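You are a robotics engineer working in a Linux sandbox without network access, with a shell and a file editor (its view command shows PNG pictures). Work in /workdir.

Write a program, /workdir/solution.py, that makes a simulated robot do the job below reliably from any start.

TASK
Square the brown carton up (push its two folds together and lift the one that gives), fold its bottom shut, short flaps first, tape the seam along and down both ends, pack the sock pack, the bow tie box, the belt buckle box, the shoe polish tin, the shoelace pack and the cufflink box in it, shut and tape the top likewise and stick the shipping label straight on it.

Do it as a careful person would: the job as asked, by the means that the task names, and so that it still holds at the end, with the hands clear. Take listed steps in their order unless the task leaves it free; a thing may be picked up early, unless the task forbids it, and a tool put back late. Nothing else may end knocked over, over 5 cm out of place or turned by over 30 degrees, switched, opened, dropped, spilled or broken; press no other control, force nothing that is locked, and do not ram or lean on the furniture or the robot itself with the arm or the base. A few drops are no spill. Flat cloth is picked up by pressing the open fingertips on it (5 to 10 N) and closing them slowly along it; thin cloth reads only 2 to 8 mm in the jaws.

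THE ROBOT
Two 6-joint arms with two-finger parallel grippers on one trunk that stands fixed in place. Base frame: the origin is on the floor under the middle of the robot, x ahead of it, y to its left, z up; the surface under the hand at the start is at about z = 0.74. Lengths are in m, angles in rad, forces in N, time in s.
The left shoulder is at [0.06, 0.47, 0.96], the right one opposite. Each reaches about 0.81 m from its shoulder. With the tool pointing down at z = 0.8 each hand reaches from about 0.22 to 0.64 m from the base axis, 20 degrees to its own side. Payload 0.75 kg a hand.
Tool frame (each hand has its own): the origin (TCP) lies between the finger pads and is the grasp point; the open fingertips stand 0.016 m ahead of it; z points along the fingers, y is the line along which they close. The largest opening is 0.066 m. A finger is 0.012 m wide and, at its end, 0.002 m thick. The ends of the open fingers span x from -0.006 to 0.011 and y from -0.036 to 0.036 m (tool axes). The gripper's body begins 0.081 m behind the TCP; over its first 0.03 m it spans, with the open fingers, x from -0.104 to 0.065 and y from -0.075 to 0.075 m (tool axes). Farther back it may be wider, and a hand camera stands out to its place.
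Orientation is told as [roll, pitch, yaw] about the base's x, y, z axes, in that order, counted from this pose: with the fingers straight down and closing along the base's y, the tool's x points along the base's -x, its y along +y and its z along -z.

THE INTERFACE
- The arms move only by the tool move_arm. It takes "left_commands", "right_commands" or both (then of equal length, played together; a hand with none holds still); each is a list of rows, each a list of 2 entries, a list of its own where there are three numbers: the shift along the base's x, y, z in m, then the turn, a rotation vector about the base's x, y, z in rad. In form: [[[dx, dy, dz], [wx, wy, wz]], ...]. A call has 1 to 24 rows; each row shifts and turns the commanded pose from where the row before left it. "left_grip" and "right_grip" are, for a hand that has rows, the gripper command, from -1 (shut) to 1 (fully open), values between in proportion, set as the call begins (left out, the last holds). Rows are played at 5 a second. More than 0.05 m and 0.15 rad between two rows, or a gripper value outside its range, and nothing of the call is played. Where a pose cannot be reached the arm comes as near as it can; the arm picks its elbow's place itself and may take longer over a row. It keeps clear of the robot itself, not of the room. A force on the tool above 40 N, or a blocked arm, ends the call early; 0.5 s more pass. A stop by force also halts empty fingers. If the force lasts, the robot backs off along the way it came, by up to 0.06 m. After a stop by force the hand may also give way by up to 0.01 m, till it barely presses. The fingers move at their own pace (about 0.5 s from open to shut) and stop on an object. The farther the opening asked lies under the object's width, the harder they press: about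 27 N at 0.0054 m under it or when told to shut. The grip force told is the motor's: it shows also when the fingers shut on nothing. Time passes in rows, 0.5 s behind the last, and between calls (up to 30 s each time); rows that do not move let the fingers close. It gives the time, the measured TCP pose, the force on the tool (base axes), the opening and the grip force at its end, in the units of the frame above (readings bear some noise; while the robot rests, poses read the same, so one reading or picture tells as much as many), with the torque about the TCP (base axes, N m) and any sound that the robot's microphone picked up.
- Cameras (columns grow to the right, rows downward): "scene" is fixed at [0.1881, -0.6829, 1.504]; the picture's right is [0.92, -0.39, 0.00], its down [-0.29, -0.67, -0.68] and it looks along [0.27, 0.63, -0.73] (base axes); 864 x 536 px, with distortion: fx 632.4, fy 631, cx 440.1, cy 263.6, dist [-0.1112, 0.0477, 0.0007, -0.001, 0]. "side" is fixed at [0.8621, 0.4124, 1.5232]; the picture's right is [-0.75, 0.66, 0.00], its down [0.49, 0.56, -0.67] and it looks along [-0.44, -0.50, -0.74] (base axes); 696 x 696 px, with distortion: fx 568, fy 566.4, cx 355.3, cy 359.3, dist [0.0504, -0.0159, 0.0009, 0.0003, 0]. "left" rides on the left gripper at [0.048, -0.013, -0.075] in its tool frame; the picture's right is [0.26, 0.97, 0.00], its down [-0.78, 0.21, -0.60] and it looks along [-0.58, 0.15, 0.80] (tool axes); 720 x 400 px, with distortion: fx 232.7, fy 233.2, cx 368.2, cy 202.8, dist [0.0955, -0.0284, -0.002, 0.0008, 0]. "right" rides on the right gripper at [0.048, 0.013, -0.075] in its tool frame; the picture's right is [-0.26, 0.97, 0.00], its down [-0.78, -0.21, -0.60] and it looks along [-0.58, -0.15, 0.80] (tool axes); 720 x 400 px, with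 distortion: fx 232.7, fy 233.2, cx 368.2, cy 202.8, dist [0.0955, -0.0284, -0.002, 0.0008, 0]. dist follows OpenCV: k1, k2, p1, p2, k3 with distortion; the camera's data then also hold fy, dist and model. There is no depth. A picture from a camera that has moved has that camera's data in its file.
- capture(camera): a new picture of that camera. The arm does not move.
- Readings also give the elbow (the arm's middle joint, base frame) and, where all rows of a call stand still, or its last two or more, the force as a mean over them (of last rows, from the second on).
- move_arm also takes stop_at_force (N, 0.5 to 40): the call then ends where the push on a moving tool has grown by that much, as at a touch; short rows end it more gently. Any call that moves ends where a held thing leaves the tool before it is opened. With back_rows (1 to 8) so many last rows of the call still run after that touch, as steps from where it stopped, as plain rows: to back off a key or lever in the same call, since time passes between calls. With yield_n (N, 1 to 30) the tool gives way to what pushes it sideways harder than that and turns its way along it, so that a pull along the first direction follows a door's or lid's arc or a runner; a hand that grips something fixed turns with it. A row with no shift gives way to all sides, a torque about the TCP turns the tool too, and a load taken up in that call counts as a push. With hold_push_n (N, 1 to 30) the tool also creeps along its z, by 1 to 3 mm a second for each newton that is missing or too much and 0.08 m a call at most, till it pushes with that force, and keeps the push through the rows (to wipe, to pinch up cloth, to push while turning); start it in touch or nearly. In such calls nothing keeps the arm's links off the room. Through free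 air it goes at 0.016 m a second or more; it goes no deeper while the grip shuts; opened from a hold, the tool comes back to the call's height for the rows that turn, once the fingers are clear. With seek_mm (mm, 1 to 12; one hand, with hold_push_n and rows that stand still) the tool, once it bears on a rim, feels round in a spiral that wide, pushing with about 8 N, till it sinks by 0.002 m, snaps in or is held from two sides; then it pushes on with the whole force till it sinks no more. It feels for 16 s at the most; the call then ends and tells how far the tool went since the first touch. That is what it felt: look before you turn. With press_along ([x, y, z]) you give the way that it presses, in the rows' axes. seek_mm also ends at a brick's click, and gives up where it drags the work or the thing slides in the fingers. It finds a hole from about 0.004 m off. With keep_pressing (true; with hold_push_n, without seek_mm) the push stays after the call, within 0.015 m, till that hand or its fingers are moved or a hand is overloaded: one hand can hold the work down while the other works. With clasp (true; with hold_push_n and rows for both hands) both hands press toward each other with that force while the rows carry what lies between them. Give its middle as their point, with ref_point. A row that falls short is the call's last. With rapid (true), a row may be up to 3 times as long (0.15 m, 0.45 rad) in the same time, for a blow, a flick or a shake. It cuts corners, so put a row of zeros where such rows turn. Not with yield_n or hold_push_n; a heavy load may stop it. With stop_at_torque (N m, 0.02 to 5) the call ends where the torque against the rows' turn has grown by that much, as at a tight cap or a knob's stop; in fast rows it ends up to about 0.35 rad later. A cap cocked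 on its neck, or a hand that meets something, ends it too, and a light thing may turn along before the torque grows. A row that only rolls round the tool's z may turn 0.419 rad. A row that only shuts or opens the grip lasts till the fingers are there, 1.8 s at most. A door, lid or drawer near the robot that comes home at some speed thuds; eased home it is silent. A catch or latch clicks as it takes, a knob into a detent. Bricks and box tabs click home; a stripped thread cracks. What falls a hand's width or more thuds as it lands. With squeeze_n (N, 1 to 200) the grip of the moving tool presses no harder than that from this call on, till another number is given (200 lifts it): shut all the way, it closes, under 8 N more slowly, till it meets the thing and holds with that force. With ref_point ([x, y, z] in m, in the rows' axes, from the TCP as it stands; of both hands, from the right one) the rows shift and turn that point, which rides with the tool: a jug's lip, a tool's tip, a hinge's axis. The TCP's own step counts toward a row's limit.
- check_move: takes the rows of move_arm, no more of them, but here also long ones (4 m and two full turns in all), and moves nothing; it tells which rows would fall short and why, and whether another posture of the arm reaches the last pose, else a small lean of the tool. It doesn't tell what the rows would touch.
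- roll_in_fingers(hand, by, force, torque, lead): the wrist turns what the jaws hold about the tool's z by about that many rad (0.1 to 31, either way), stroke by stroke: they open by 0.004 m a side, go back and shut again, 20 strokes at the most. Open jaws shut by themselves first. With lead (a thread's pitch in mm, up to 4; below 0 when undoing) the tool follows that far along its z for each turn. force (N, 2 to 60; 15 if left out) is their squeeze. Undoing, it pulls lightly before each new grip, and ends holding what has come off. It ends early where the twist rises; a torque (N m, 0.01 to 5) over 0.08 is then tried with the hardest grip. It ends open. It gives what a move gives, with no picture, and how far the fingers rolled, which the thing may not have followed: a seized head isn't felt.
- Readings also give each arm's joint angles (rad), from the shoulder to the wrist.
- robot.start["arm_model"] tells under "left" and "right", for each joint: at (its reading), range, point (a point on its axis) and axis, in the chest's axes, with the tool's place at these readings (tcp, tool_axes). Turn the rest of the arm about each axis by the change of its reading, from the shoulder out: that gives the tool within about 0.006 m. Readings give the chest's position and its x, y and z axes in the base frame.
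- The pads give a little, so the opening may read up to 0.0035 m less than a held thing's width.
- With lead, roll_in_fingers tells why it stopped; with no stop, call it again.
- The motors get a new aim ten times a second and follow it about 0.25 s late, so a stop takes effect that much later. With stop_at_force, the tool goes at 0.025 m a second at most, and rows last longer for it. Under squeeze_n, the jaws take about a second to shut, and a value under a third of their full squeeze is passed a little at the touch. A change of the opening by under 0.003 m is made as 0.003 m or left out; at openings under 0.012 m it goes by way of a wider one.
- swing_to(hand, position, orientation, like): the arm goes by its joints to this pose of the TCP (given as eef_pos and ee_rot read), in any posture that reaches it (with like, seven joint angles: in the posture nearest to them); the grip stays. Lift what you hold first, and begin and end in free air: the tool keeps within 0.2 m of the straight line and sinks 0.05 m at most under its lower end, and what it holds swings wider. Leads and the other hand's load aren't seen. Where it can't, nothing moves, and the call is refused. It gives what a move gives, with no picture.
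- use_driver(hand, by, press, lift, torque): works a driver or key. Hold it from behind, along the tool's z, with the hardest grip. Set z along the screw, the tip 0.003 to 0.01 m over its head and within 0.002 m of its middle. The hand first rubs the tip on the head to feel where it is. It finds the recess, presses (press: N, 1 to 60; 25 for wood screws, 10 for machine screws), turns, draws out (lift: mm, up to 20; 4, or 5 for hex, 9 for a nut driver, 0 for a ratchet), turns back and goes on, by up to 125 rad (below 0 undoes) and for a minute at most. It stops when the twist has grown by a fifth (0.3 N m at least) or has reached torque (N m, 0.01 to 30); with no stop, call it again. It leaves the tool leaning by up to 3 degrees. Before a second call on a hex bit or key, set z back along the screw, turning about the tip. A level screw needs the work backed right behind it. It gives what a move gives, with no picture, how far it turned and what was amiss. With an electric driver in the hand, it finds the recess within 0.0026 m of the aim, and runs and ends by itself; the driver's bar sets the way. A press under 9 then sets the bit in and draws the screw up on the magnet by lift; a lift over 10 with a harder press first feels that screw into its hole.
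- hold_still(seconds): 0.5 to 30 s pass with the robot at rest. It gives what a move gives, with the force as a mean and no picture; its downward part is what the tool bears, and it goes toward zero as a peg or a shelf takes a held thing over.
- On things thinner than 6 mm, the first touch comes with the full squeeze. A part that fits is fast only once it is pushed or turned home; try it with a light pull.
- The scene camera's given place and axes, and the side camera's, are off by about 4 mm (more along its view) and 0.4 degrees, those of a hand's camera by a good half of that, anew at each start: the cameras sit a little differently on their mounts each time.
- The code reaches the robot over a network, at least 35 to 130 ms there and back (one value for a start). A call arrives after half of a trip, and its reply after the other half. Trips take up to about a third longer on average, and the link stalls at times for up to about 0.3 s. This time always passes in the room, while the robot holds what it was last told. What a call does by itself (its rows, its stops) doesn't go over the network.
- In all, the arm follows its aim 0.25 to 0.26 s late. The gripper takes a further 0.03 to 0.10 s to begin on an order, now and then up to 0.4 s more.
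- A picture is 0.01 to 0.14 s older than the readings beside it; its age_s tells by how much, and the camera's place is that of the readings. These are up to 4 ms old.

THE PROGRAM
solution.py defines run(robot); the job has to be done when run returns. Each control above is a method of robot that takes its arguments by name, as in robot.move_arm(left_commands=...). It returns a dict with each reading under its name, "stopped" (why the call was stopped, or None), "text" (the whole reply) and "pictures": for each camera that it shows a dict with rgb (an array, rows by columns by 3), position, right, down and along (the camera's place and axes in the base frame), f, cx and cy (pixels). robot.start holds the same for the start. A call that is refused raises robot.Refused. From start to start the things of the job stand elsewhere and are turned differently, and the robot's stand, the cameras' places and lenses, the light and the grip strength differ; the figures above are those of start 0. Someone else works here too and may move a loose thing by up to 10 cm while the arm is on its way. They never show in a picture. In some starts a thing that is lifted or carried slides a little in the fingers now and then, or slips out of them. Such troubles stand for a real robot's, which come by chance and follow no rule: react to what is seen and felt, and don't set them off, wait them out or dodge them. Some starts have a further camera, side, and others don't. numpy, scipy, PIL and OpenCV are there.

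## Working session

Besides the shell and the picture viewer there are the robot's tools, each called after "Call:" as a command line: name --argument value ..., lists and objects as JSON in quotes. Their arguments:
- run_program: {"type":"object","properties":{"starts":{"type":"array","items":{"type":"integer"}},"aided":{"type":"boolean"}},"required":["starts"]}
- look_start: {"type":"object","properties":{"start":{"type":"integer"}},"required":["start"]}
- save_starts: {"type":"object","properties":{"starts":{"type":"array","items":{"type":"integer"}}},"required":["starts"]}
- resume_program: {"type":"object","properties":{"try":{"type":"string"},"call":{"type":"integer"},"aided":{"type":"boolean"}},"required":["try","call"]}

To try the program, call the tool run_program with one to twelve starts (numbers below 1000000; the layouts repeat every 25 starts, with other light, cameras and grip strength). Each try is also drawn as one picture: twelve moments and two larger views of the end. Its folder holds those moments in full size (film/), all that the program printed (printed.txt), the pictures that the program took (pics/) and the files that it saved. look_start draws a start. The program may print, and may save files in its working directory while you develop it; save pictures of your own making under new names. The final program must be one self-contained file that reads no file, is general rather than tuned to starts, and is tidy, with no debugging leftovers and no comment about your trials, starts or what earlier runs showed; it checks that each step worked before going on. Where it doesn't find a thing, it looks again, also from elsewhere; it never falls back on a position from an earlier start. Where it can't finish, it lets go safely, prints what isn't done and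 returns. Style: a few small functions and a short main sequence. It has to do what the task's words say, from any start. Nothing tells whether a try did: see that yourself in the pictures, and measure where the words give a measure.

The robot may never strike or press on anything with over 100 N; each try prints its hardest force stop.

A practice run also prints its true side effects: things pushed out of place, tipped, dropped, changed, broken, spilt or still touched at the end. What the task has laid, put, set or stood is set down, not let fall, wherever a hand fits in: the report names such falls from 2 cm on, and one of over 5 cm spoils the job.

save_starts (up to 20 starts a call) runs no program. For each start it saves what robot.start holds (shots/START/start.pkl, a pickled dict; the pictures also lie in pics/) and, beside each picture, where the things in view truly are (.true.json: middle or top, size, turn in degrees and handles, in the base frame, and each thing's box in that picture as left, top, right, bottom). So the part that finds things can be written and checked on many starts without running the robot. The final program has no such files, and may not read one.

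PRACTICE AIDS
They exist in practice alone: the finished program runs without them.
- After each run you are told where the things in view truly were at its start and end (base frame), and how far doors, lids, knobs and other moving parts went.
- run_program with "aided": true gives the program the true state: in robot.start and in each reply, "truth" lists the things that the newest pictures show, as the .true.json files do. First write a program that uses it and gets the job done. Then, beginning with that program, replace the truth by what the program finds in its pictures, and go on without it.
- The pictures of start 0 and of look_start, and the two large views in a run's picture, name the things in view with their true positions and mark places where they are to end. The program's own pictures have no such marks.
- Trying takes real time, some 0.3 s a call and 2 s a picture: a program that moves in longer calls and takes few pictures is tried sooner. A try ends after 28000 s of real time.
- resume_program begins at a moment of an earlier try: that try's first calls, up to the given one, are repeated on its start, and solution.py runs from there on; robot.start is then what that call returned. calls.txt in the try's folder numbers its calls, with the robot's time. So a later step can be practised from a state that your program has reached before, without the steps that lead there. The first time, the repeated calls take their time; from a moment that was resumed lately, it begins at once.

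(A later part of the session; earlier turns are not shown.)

View /workdir/v/t1.png

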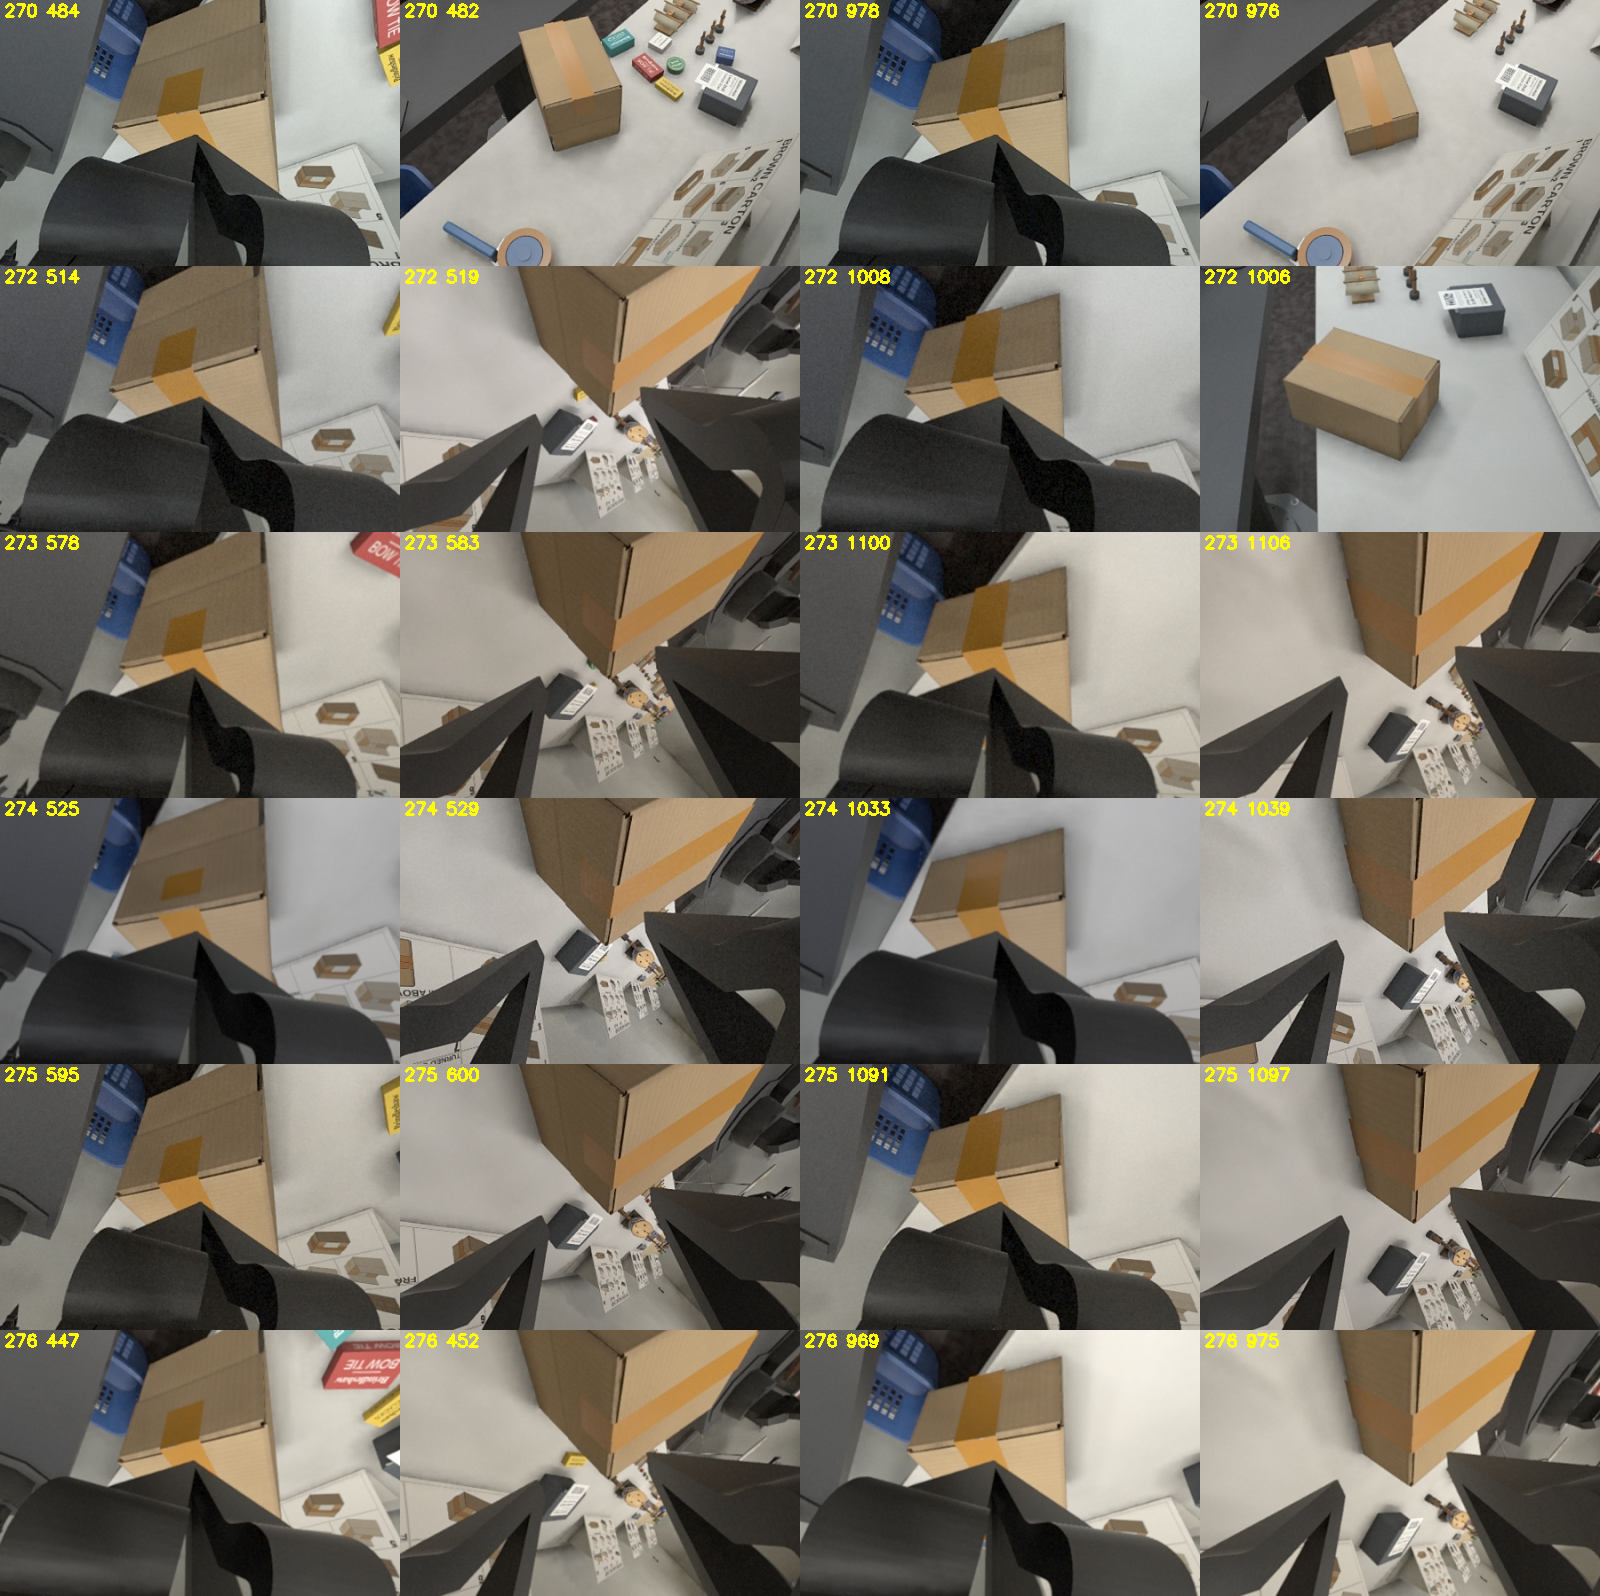

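View /workdir/v/t2.png

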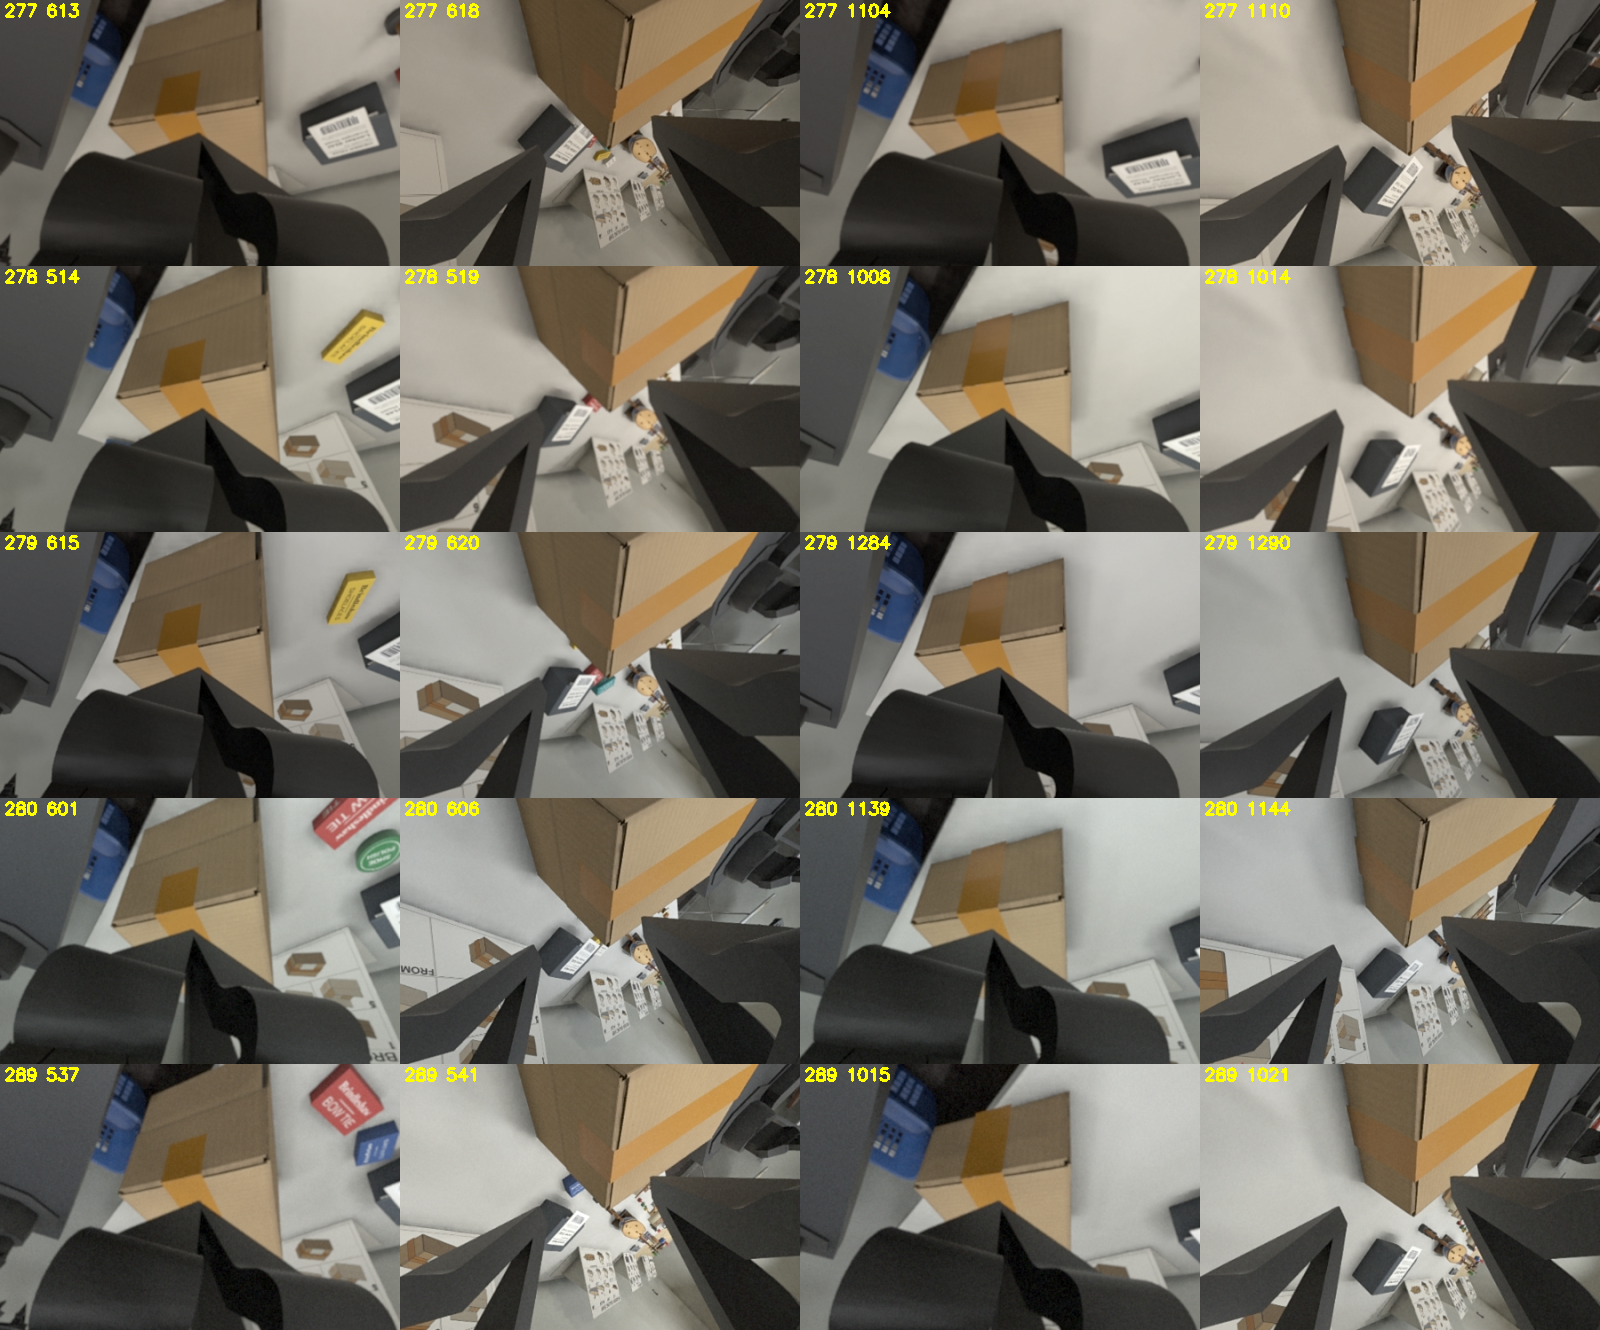

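View /workdir/runs/122_start334/film.png

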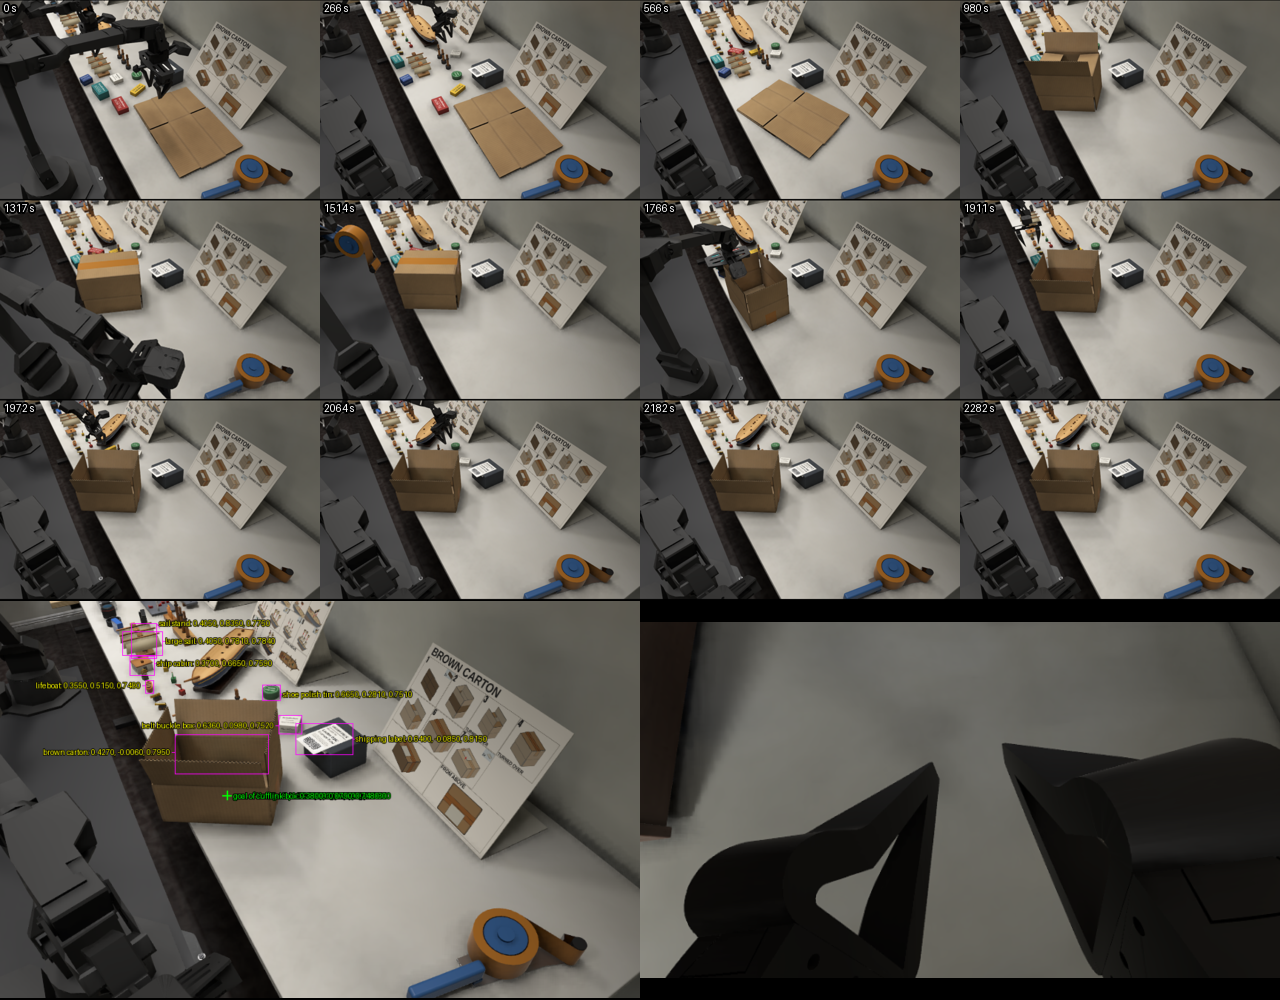

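```bash
cd /workdir; python3 - <<'E'
import cv2,numpy as np,glob
d='runs/122_start274/pics/'; ims=[]
for f in sorted(glob.glob(d+'*_left.png'),key=lambda f:int(f.split('/')[-1].split('_')[0])):
    n=int(f.split('/')[-1].split('_')[0])
    if 524<=n<=548 or n==1033:
        im=cv2.imread(f)[0:220,240:500]; im=cv2.resize((255*(im/255.)**0.7).astype(np.uint8),None,fx=2,fy=2,interpolation=cv2.INTER_CUBIC); cv2.putText(im,str(n),(4,18),0,0.6,(0,255,255),2); ims.append(im)
cv2.imwrite('v/z.png',np.hstack(ims[:3]+ims[-1:]))
E
cmp solution.py final_122.py && cmp solution.py runs/122_start280/solution.py && echo same; grep -n "open(\|truth\|pickle\|print(\|^import\|^from" solution.py; cat runs/122_start2*/printed.txt | head
```

```text
same
7:import contextlib
8:import copy
10:import cv2
11:import numpy as np
12:from scipy import ndimage
13:from scipy.optimize import least_squares, minimize
14:from scipy.spatial.transform import Rotation
2237:def push_open(job):
2285:        push_open(job)
2798:    print('The tape gun is not back in its place.')
3276:            print(f'Stopped because {trouble}. Not done:', ', '.join(name for name, _ in STEPS[done:]))
```

View /workdir/v/z.png

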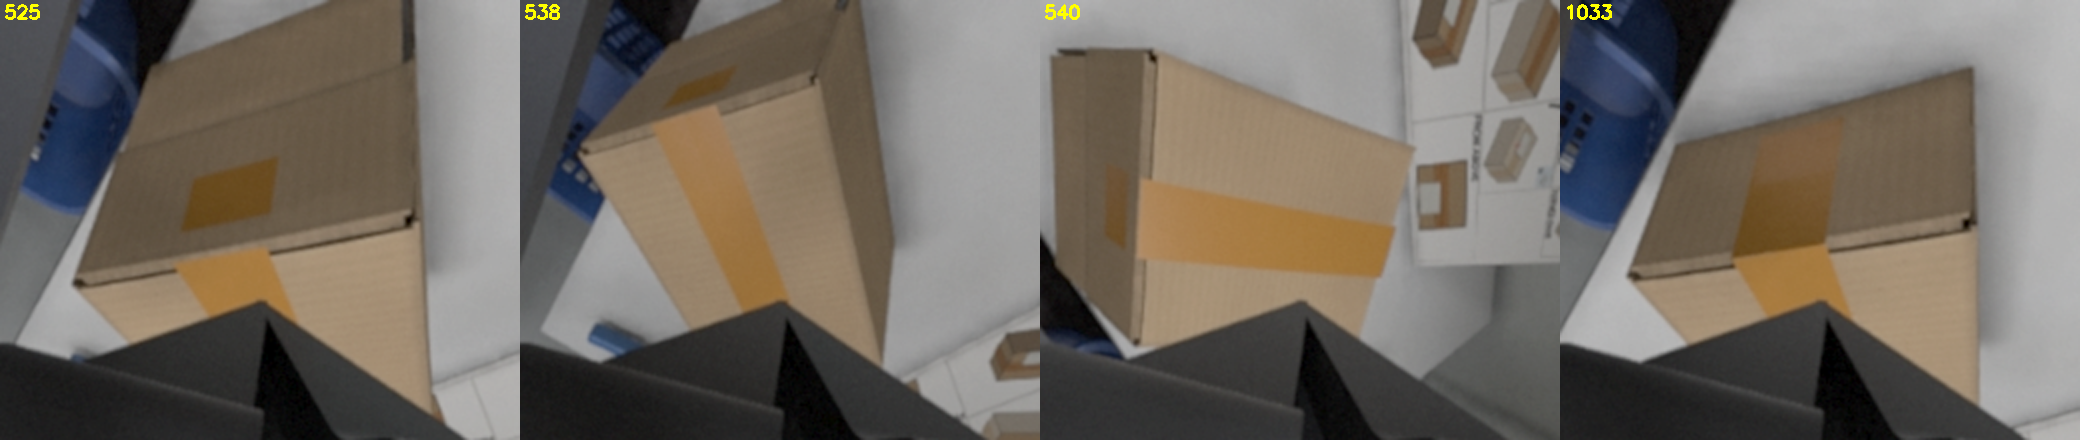

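```bash
cd /workdir; ls runs/122_start274/pics/*.png | sed 's/.*\///; s/.png//' | sort -n | awk -F_ '$1>=480 && $1<=760' | tr '\n' ' '; python3 dev/pm.py 122_start274 536 700 left 5 390; grep -n "def " src/j_tape.py | cut -c1-120
```

```text
507_right 508_scene 510_left 512_left 518_right 520_right 522_scene 523_scene 525_left 529_right 533_right 535_right 538_left 540_left 550_scene 551_left 552_right 574_left 576_left 582_right 584_right 588_scene 593_scene 594_left 595_right 606_left 608_left 613_right 615_right 618_scene 621_scene 622_left 623_right 643_left 645_left 650_right 652_right 655_scene 658_left 659_scene 669_left 670_scene 673_left 674_scene 690_scene 691_left 692_right 701_left 702_scene 714_scene 715_left 716_right 725_left 726_scene 739_scene 740_left 741_right 750_left 751_scene 15
6:    def __init__(s,arm,slip=(0,0,0),spin=np.pi):
8:    def hand(s,p,G): return p+G@s.grip,G@s.M
9:    def in_tool(s,points): return (points-s.grip)@s.M
10:    def load(s,turns=(0,PIVOT/2,PIVOT)):
15:    def over(s,box,along,height,lean):
18:def measure_seat(rig):
22:    def model(slip):
27:def gun_way(arm,gun,place,heights):
35:def dipped(arm,gun,slant,spin,dips):
39:def plan_turning(job):
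42:    def room(grip): return room_for(right,dipped(right,gun,*grip,[0])[0],stacked,0.6)
43:    def started(way): return way,posture(right,way,lambda path:path[:,4].min()>0.16)
51:def turn_gun_over(job):
61:def take_gun(job):
72:def lay_gun(job):
79:def put_gun(job):
88:def hold_pose(box,astride,height=0):
92:def hold_down(job,astride):
100:def brace(rig,force):
103:def lift_hold(job): lift_off(job.rig,job.rig.left); job.park(job.rig.left)
104:def feel_wall(rig,at,ahead,reach,steps,width):
111:def roll_up(rig,at,ahead):
129:def roll_off(rig,at):
137:def roll_down(job,at,ahead):
149:def tape_way(seat,box):
152:def can_tape(arm,box):
155:def lay_tape(job):
158:    def at(*where): return seat.over(box,*where)
167:def shows_tape(view,point,across,normal):
175:def tape_gaps(box,views):
179:def taped(job):
185:def tape(job):
```

View /workdir/v/m.png

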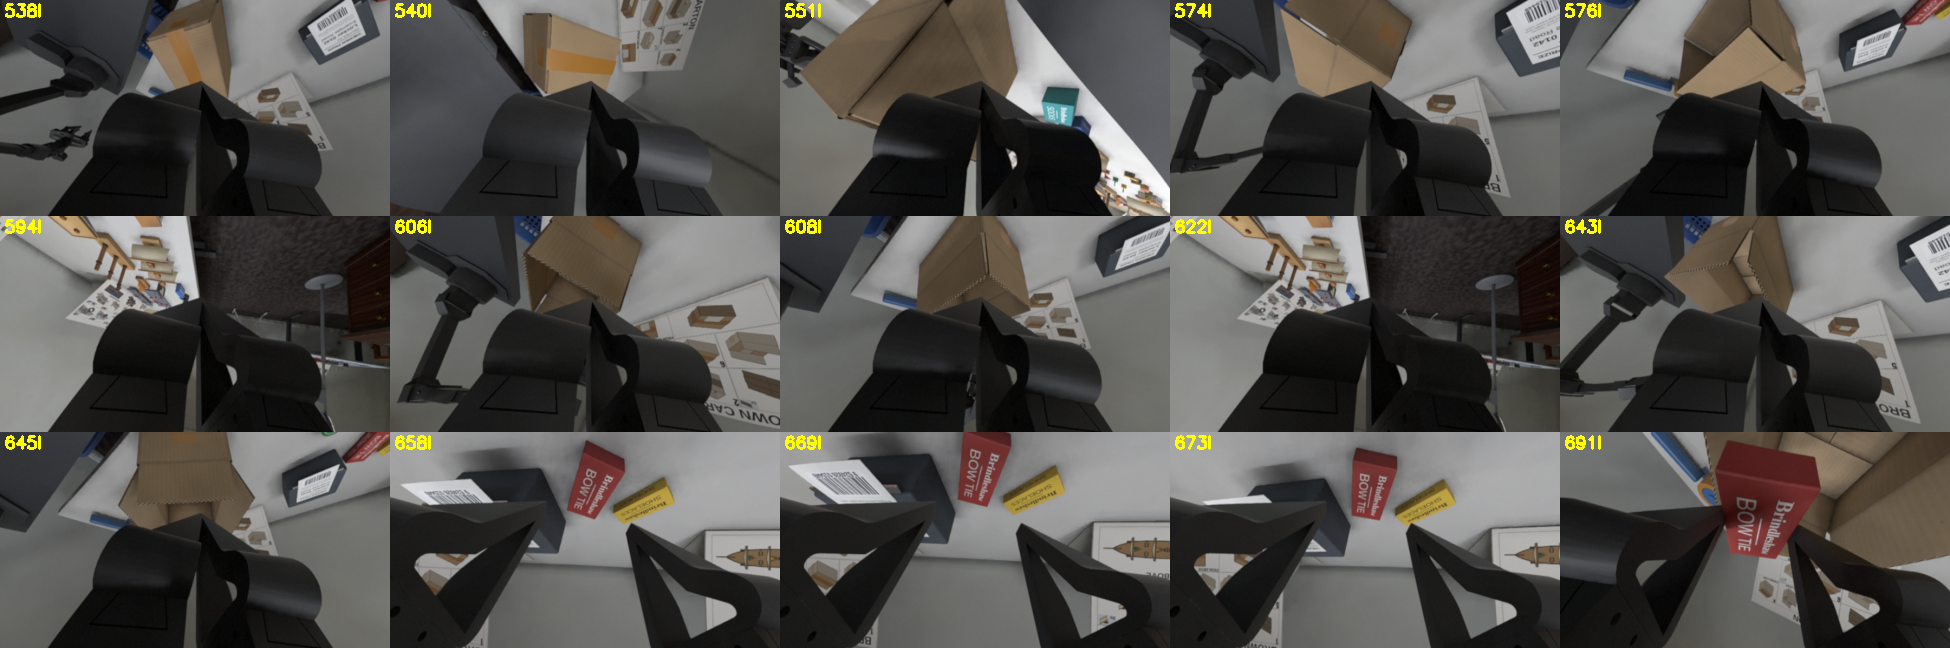

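```bash
cd /workdir; sed -n '104,200p' src/j_tape.py; sed -n '470,530p' runs/122_start274/calls.txt | cut -c1-60 | tr '\n' ';'
```

```text
def feel_wall(rig,at,ahead,reach,steps,width):
    """Reach on towards the far end wall, by some steps at the most, until it has pried the jaws to a width; returns the reach."""
    for _ in range(steps):
        if not 0.012<rig.width(rig.right)<width: break
        reach+=0.004
        if not rig.servo(right=[(at(reach,-TAIL,-8),np.interp(reach+END,[-0.012,0],[0,4])*ahead)]): break
    return reach
def roll_up(rig,at,ahead):
    """Press the roller on the far end wall and roll up it, reaching further while no tape is heard to come off the roll, and
    go on over the first half of the seam. A weak grip has to be pried further for that."""
    right=rig.right; shut=rig.width(right); pry=np.interp(rig.reply['right_grip_force'],[17,20,26],[0.0022,0.0015,0.0005]); brace(rig,-2*ahead); rig.heard=''
    touch=feel_wall(rig,at,ahead,-END-0.02,14,shut+0.00025); reach=feel_wall(rig,at,ahead,touch,3,shut+pry)
    if rig.width(right)<0.012: return False
    for _ in range(3):
        for height in np.linspace(-TAIL,-0.013,6)[1:]:
            rips=rig.heard.count('rip')
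            if not rig.servo(right=[(at(reach,height,-8),4*ahead)]): return False
            spare=shut+pry+0.001-rig.width(right); reach+=0.0015*(rig.heard.count('rip')==rips and spare>0)-0.003*(spare<-0.0005)
        if rig.heard.count('rip')>1: break
        rig.servo(right=[(at(reach,height,-8),4*ahead) for height in (-0.033,-TAIL)])
    else: return False
    steps=[(np.interp(height,[-0.01,0.007],[reach,touch+0.005]),height,np.interp(height,[0,0.012],[4,0])) for height in (-0.006,0.001,0.009,0.019)]
    if not rig.servo(right=[(at(along,height,-8),force*ahead) for along,height,force in steps]): return False
    right.relax(); rig.steer(right=[at(touch+0.011,0.019,-8)]*2); right.relax()
    return rig.servo(right=[(at(along,ROLLER,np.interp(along,[-0.12,0],[-8,0])),-6*Z,Z) for along in np.r_[touch+0.011,np.linspace(touch+0.011,0.03,9)]])
def roll_off(rig,at):
    """Roll out over the near edge until the roller has sunk beside the end wall; returns where it will meet that wall."""
    right=rig.right; right.bias=np.zeros(6)
    if not rig.servo(right=[(at(END+0.002,ROLLER,63),-3*Z),(at(END+0.012,0.008,63),NO_PUSH)]): return None
    for along in END+np.arange(0.017,0.05,0.007):
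        if not rig.steer(right=[at(along,-0.004,63)]): return None
        (p,M),(p_now,M_now)=right.pose(),rig.at(right); right.bias=np.zeros(6)
        if (p_now-p+(M_now-M)@right.lever)[2]<0.007: return along-0.006
def roll_down(job,at,ahead):
    """Roll along the rest of the seam while the holding hand changes its place, and down the near end wall, where the
    roller sinks as the jaws are pried."""
    rig=job.rig; right=rig.right; lift_hold(job); shut=rig.width(right)
    if not rig.servo(right=[(at(along,ROLLER,np.interp(along,[0.04,0.115],[0,63])),-5*Z,Z) for along in np.linspace(0.045,END-0.008,6)]): return False
    hold_down(job,False); wall=roll_off(rig,at)
    if wall is None: return False
    brace(rig,4*ahead)
    for height in (-0.004,-0.006,*np.linspace(-0.015,-TAIL,6)):
        if not rig.servo(right=[(at(wall,height,63),-6*ahead,ahead)]): return False
        if height-17*(rig.width(right)-shut)<0.001-TAIL: break
    right.relax(); rig.go(0.012,right=raised(right,at(wall+0.029,height,63),0)); return True
def tape_way(seat,box):
    """The hand's poses at the ends and the corners of a strip."""
    return [seat.over(box,*where) for where in ((-END-0.03,-0.02,-8),(-END-0.03,-TAIL,-8),(-END,0.019,-8),(0,ROLLER,0),(END+0.017,0,63),(END+ROLLER,-TAIL,63))]
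def can_tape(arm,box):
    """Whether the arm reaches all along a strip, even if the gun turns in the jaws as far as it can."""
    with contextlib.suppress(Unreachable): return posture(arm,tape_way(Seat(arm,(PIVOT,0,0)),box)) is not None
def lay_tape(job):
    """Roll one strip up the far end wall, along the seam and down the near end wall, and snap it off there."""
    rig=job.rig; right=rig.right; box=job.box; K=rz(box.place[2]); seat=Seat(right)
    def at(*where): return seat.over(box,*where)
    travel(rig,right,[at(-END-0.03,0.03,-8),*tape_way(seat,box)],job.around(job.gun))
    if not rig.left.in_step: raise Trouble('the hold on the flaps was lost')
    seat=measure_seat(rig)
    if not right.can_track(tape_way(seat,box)): raise Unreachable('the seam is out of reach')
    rig.steer(right=[at(-END-0.03,-0.02,-8),at(-END-0.03,-TAIL,-8),at(-END-0.02,-TAIL,-8)]); right.widest=rig.width(right)+0.005
    laid=rig.width(right)>0.012 and roll_up(rig,at,K@Y) and roll_down(job,at,K@Y); right.widest=1; brace(rig,NO_PUSH)
    if not laid: lift_off(rig,right)
    p,M=right.pose(); rig.go(right=(p+K@[-0.085,0.01,0.085],M)); lift_hold(job)
def shows_tape(view,point,across,normal):
    """Whether a spot of a face is redder than the card on both its sides, as tape is even where it gleams."""
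    spots=point+np.outer([-0.052,0,0.052],across)
    if not view.sees(spots).all() or unit(view.position-point)@normal<0.15: return False
    patch=np.mgrid[-0.006:0.007:0.002,-0.004:0.005:0.002].reshape(2,-1).T@[across,np.cross(across,normal)]
    red,green,blue=np.log([[view.sample(channel,middle+patch).mean() for middle in spots] for channel in cv2.split(view.rgb+np.float32(2))]); brighter=red[1]-red[::2]
    on_card=(red-blue)[::2]>0.2+np.log(view.grey[0]/view.grey[2]); redder=(brighter-green[1]+green[::2]+np.minimum(brighter,0.1)>0.1)|(brighter-blue[1]+blue[::2]>0.5)
    return (on_card&redder).all()
def tape_gaps(box,views):
    """At how many points of the seam, and of the end walls below it, no view shows tape."""
    K=rz(box.place[2]); line=[(along,BOARD/2,Z) for along in np.linspace(-0.11,0.11,12)]+[(end*END,-depth,end*Y) for end in (-1,1) for depth in (0.012,0.031,0.046)]
    return sum(not any(shows_tape(view,box.at(np.array([0,along,height]))[0],K@X,K@normal) for view in views) for along,height,normal in line)
def taped(job):
    rig=job.rig; box=job.box; job.look_at_box(2,50); views=[rig.shoot('scene')]
    for arm,along,stands in ((rig.left,END,[(0.17,0,0.17,0)]),(rig.right,-END,[(0.05,-0.19,0.13,0)]),(rig.right,-0.03,SPYING),(rig.left,0.03,SPYING),(rig.right,-END,[(0.08,-0.17,0.19,0)])):
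        views+=look(rig,arm,box.at(np.array([0,along,-0.01]))[0],stands,job.around()); job.park(arm)
        if not tape_gaps(box,views): return True
    return False
def tape(job):
    for _ in range(2):
        bring_back(job,lambda box:can_tape(job.rig.right,box))
        if hold_down(job,True) and not job.box_moved():
            take_gun(job)
            if not job.rig.left.in_step: lift_off(job.rig,job.rig.left); hold_down(job,True)
            lay_tape(job); put_gun(job)
        else: lift_hold(job)
        if taped(job): return
    raise Trouble('the tape does not cover the seam and both ends')
470 893.4 s capture;471 898.6 s move_arm;472 898.6 s capture;473 902.1 s move_arm;474 902.1 s capture;475 907.7 s move_arm;476 909.1 s move_arm;477 911.3 s move_arm;478 916.7 s move_arm;479 918.2 s move_arm;480 918.3 s capture;481 922.5 s move_arm;482 922.6 s capture;483 928.1 s move_arm;484 928.1 s capture;485 930.4 s capture;486 935.9 s move_arm;487 936.0 s capture;488 941.5 s move_arm;489 947.1 s move_arm;490 948.9 s move_arm;491 948.9 s capture;492 954.4 s move_arm;493 956.4 s move_arm;494 962.0 s move_arm;495 962.0 s capture;496 965.9 s move_arm;497 966.0 s capture;498 970.6 s move_arm;499 975.7 s move_arm;500 975.7 s capture;501 979.1 s move_arm;502 979.2 s capture;503 984.7 s move_arm;504 986.1 s move_arm;505 992.1 s move_arm;506 994.2 s move_arm;507 996.0 s move_arm;508 998.0 s move_arm;509 1003.5 s move_arm;510 1004.8 s move_arm;511 1004.9 s capture;512 1004.9 s capture;513 1005.1 s capture;514 1008.0 s move_arm;515 1009.0 s move_arm;516 1009.7 s move_arm;517 1010.5 s move_arm;518 1011.3 s move_arm;519 1012.3 s move_arm;520 1013.3 s move_arm;521 1014.3 s move_arm;522 1015.3 s move_arm;523 1016.4 s move_arm;524 1017.3 s move_arm;525 1018.5 s move_arm;526 1019.5 s move_arm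;527 1020.4 s move_arm;528 1021.6 s move_arm;529 1022.6 s move_arm;530 1023.6 s move_arm;
```

```bash
cd /workdir; python3 - <<'E'
import cv2,numpy as np
d='runs/122_start274/pics/'; ims=[]
for n,(x,y,w) in (('540_left',(230,30,110)),('574_left',(330,0,130)),('606_left',(320,0,130)),('645_left',(280,0,130)),('1033_left',(290,30,130))):
    im=cv2.imread(d+n+'.png')[y:y+w,x:x+w]; im=cv2.resize((255*(im/255.)**0.6).astype(np.uint8),(480,480),interpolation=cv2.INTER_CUBIC); cv2.putText(im,n,(4,470),0,0.7,(0,255,255),2); ims.append(im)
ims.append(ims[0]*0)
cv2.imwrite('v/z.png',np.vstack([np.hstack(ims[:3]),np.hstack(ims[3:])]))
E
```

```text
(no output)
```

View /workdir/v/z.png

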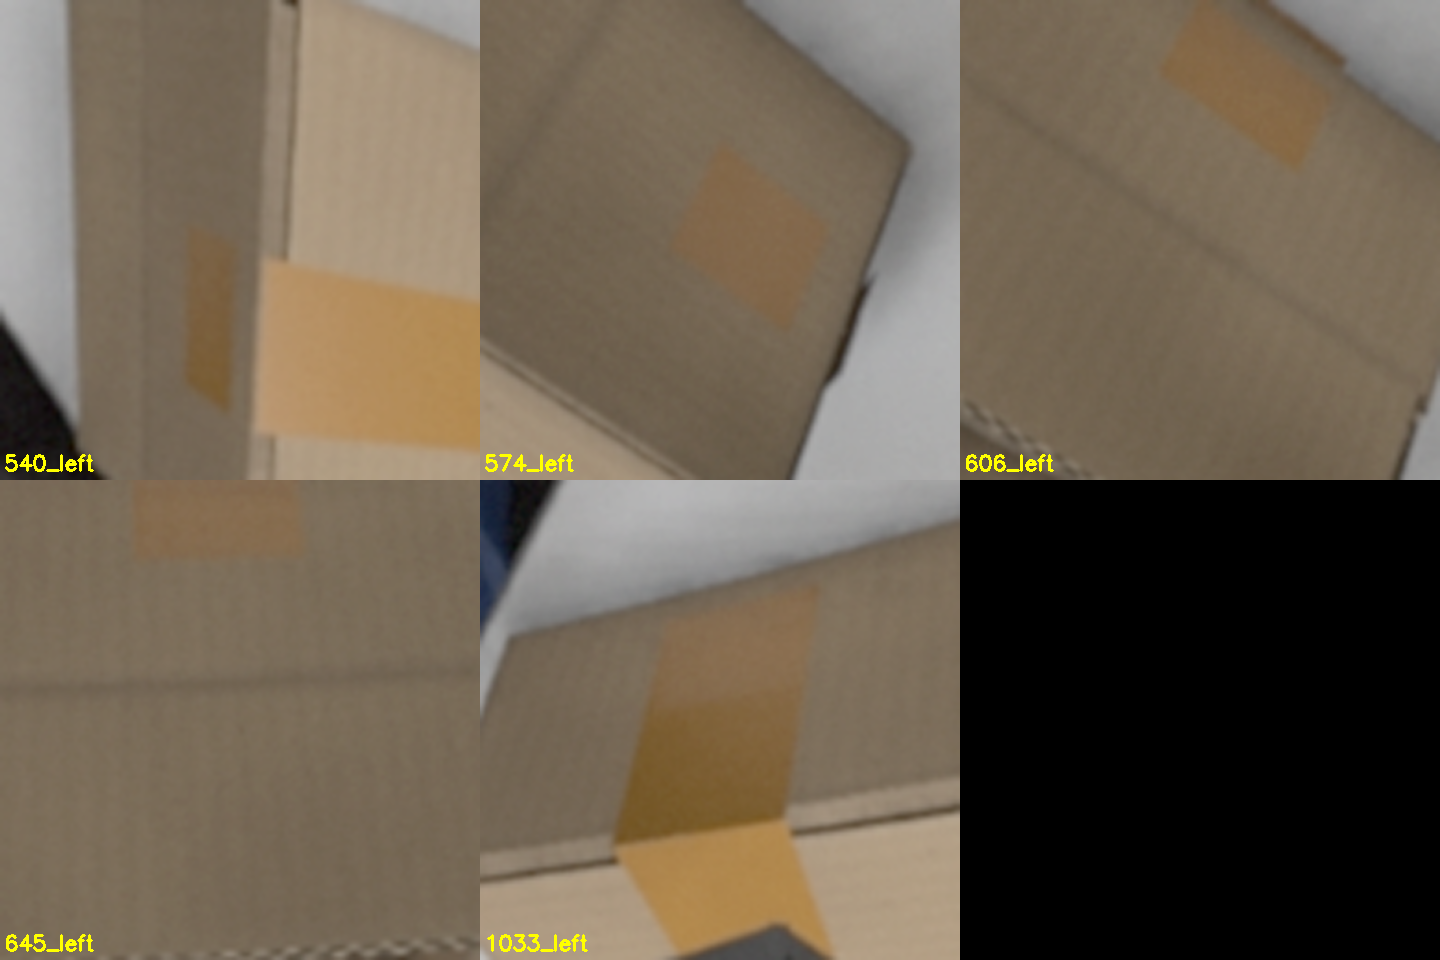

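```bash
cd /workdir; for r in $(ls runs | cut -c1-3 | sort -u | tail -60); do n=$(ls -d runs/${r}_* | wc -l); e=$(grep -h "## END at call" runs/${r}_*/log.txt 2>/dev/null | awk '$5>900{printf "%s/%s ",$5,$6}'); s=$(grep -h "## STEP" runs/${r}_*/log.txt 2>/dev/null | head -1 | cut -c1-10); [ -n "$e" ] && echo "$r n=$n $s $e" | cut -c1-170; done | tail -22; for d in runs/122_*; do echo $d $(stat -c %y $d/pics/000_scene.png | cut -c12-19) $(stat -c %y $d/film.png | cut -c12-19); done
```

```text
072 n=1 ## STEP 12 930/146s 
081 n=6 ## STEP 0  1284/1172s 1145/1026s 
082 n=1 ## STEP 0  1079/2010s 
083 n=10 ## STEP 0  1001/1304s 1098/1379s 1215/1501s 
085 n=12 ## STEP 0  1066/1474s 1057/1473s 1036/1429s 1073/1505s 1137/1535s 1048/1454s 1054/1444s 1453/1817s 
086 n=12 ## STEP 0  1026/1426s 1259/1667s 1151/1585s 1216/1629s 1141/1574s 1349/1829s 1170/1558s 1215/1683s 1091/1488s 1056/1407s 1177/1637s 
091 n=12 ## STEP 0  1142/1857s 1082/1757s 1368/2199s 1133/1779s 1064/1695s 1155/1896s 1163/1800s 1107/1783s 1012/1572s 
095 n=12 ## STEP 0  1345/2333s 1171/2203s 1110/2070s 1170/2139s 1101/2112s 1162/2119s 1070/1951s 1095/1980s 1082/1955s 1125/2030s 1063/2005s 1300/2320s 
097 n=12 ## STEP 0  1199/2252s 1133/2167s 1188/2186s 1114/2026s 1169/2052s 1221/2335s 1187/2157s 1121/1944s 1095/1951s 1322/2321s 1063/1962s 1055/1939s 
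099 n=1 ## STEP 11 1141/345s 
117 n=1 ## STEP 12 1429/182s 
118 n=1 ## STEP 12 1399/160s 
runs/122_start270 00:00:00 00:00:00
runs/122_start272 00:00:00 00:00:00
runs/122_start273 00:00:00 00:00:00
runs/122_start274 00:00:00 00:00:00
runs/122_start275 00:00:00 00:00:00
runs/122_start276 00:00:00 00:00:00
runs/122_start277 00:00:00 00:00:00
runs/122_start278 00:00:00 00:00:00
runs/122_start279 00:00:00 00:00:00
runs/122_start280 00:00:00 00:00:00
runs/122_start289 00:00:00 00:00:00
runs/122_start334 00:00:00 00:00:00ls: cannot access 'runs/x23_*': No such file or directory
ls: cannot access 'runs/x24_*': No such file or directory
```

```bash
cd /workdir; for d in runs/120_* runs/121_*; do echo $d $(grep -h "## STEP 1 \|## END" $d/log.txt | sed 's/.*at call//' | tr '\n' ' '); done; uptime; nproc
```

```text
runs/120_start119 76 206s 276 520s
runs/120_start14 74 208s 275 509s
runs/120_start222 74 207s 203 412s
runs/120_start246 75 172s 218 417s
runs/120_start264 74 189s 264 498s
runs/120_start284 74 194s 376 606s
runs/120_start36 75 198s 230 443s
runs/120_start62 75 214s 203 424s
runs/121_start114 74 126s 246 382s
runs/121_start14 75 121s 227 365s
runs/121_start264 74 128s 243 395s
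runs/121_start36 75 124s 240 378s
 17:33:07 up 22:57,  0 users,  load average: 0.04, 0.66, 2.28
2
```

```bash
cd /workdir; python3 - <<'E'
import glob,collections
L=collections.defaultdict(list)
for d in glob.glob('runs/*_start*'):
    r,s=d.split('/')[1].split('_start')
    if r in('096','101','105','116','119','122'): L[int(s)%25].append(len(open(d+'/calls.txt').readlines()))
for k in sorted(L): print(k,L[k])
E
```

```text
0 [1171, 1199, 1195]
1 [1359, 1043, 1057]
2 [1178, 1393, 1173, 1810]
3 [1083, 1069, 1160, 1350]
4 [1175, 1160, 1362, 1227]
5 [1177, 1150, 1211, 1261]
6 [1182, 1128, 845]
7 [1158, 1228, 1158]
8 [1132, 1223, 1289]
9 [1244, 327, 1419, 1185, 1416]
10 [1191, 1086, 1106]
11 [1086, 1165, 1086]
12 [1194, 1130, 1142]
13 [1804, 1179, 1151]
14 [1086, 1165, 1156, 1463]
15 [1045, 1046]
16 [1159, 1091]
17 [1198, 1202]
18 [1105, 1171]
19 [1237, 1228]
20 [1178, 1042]
21 [229, 1211]
22 [1079, 1190]
23 [1081, 1178]
24 [1227, 1107]
```

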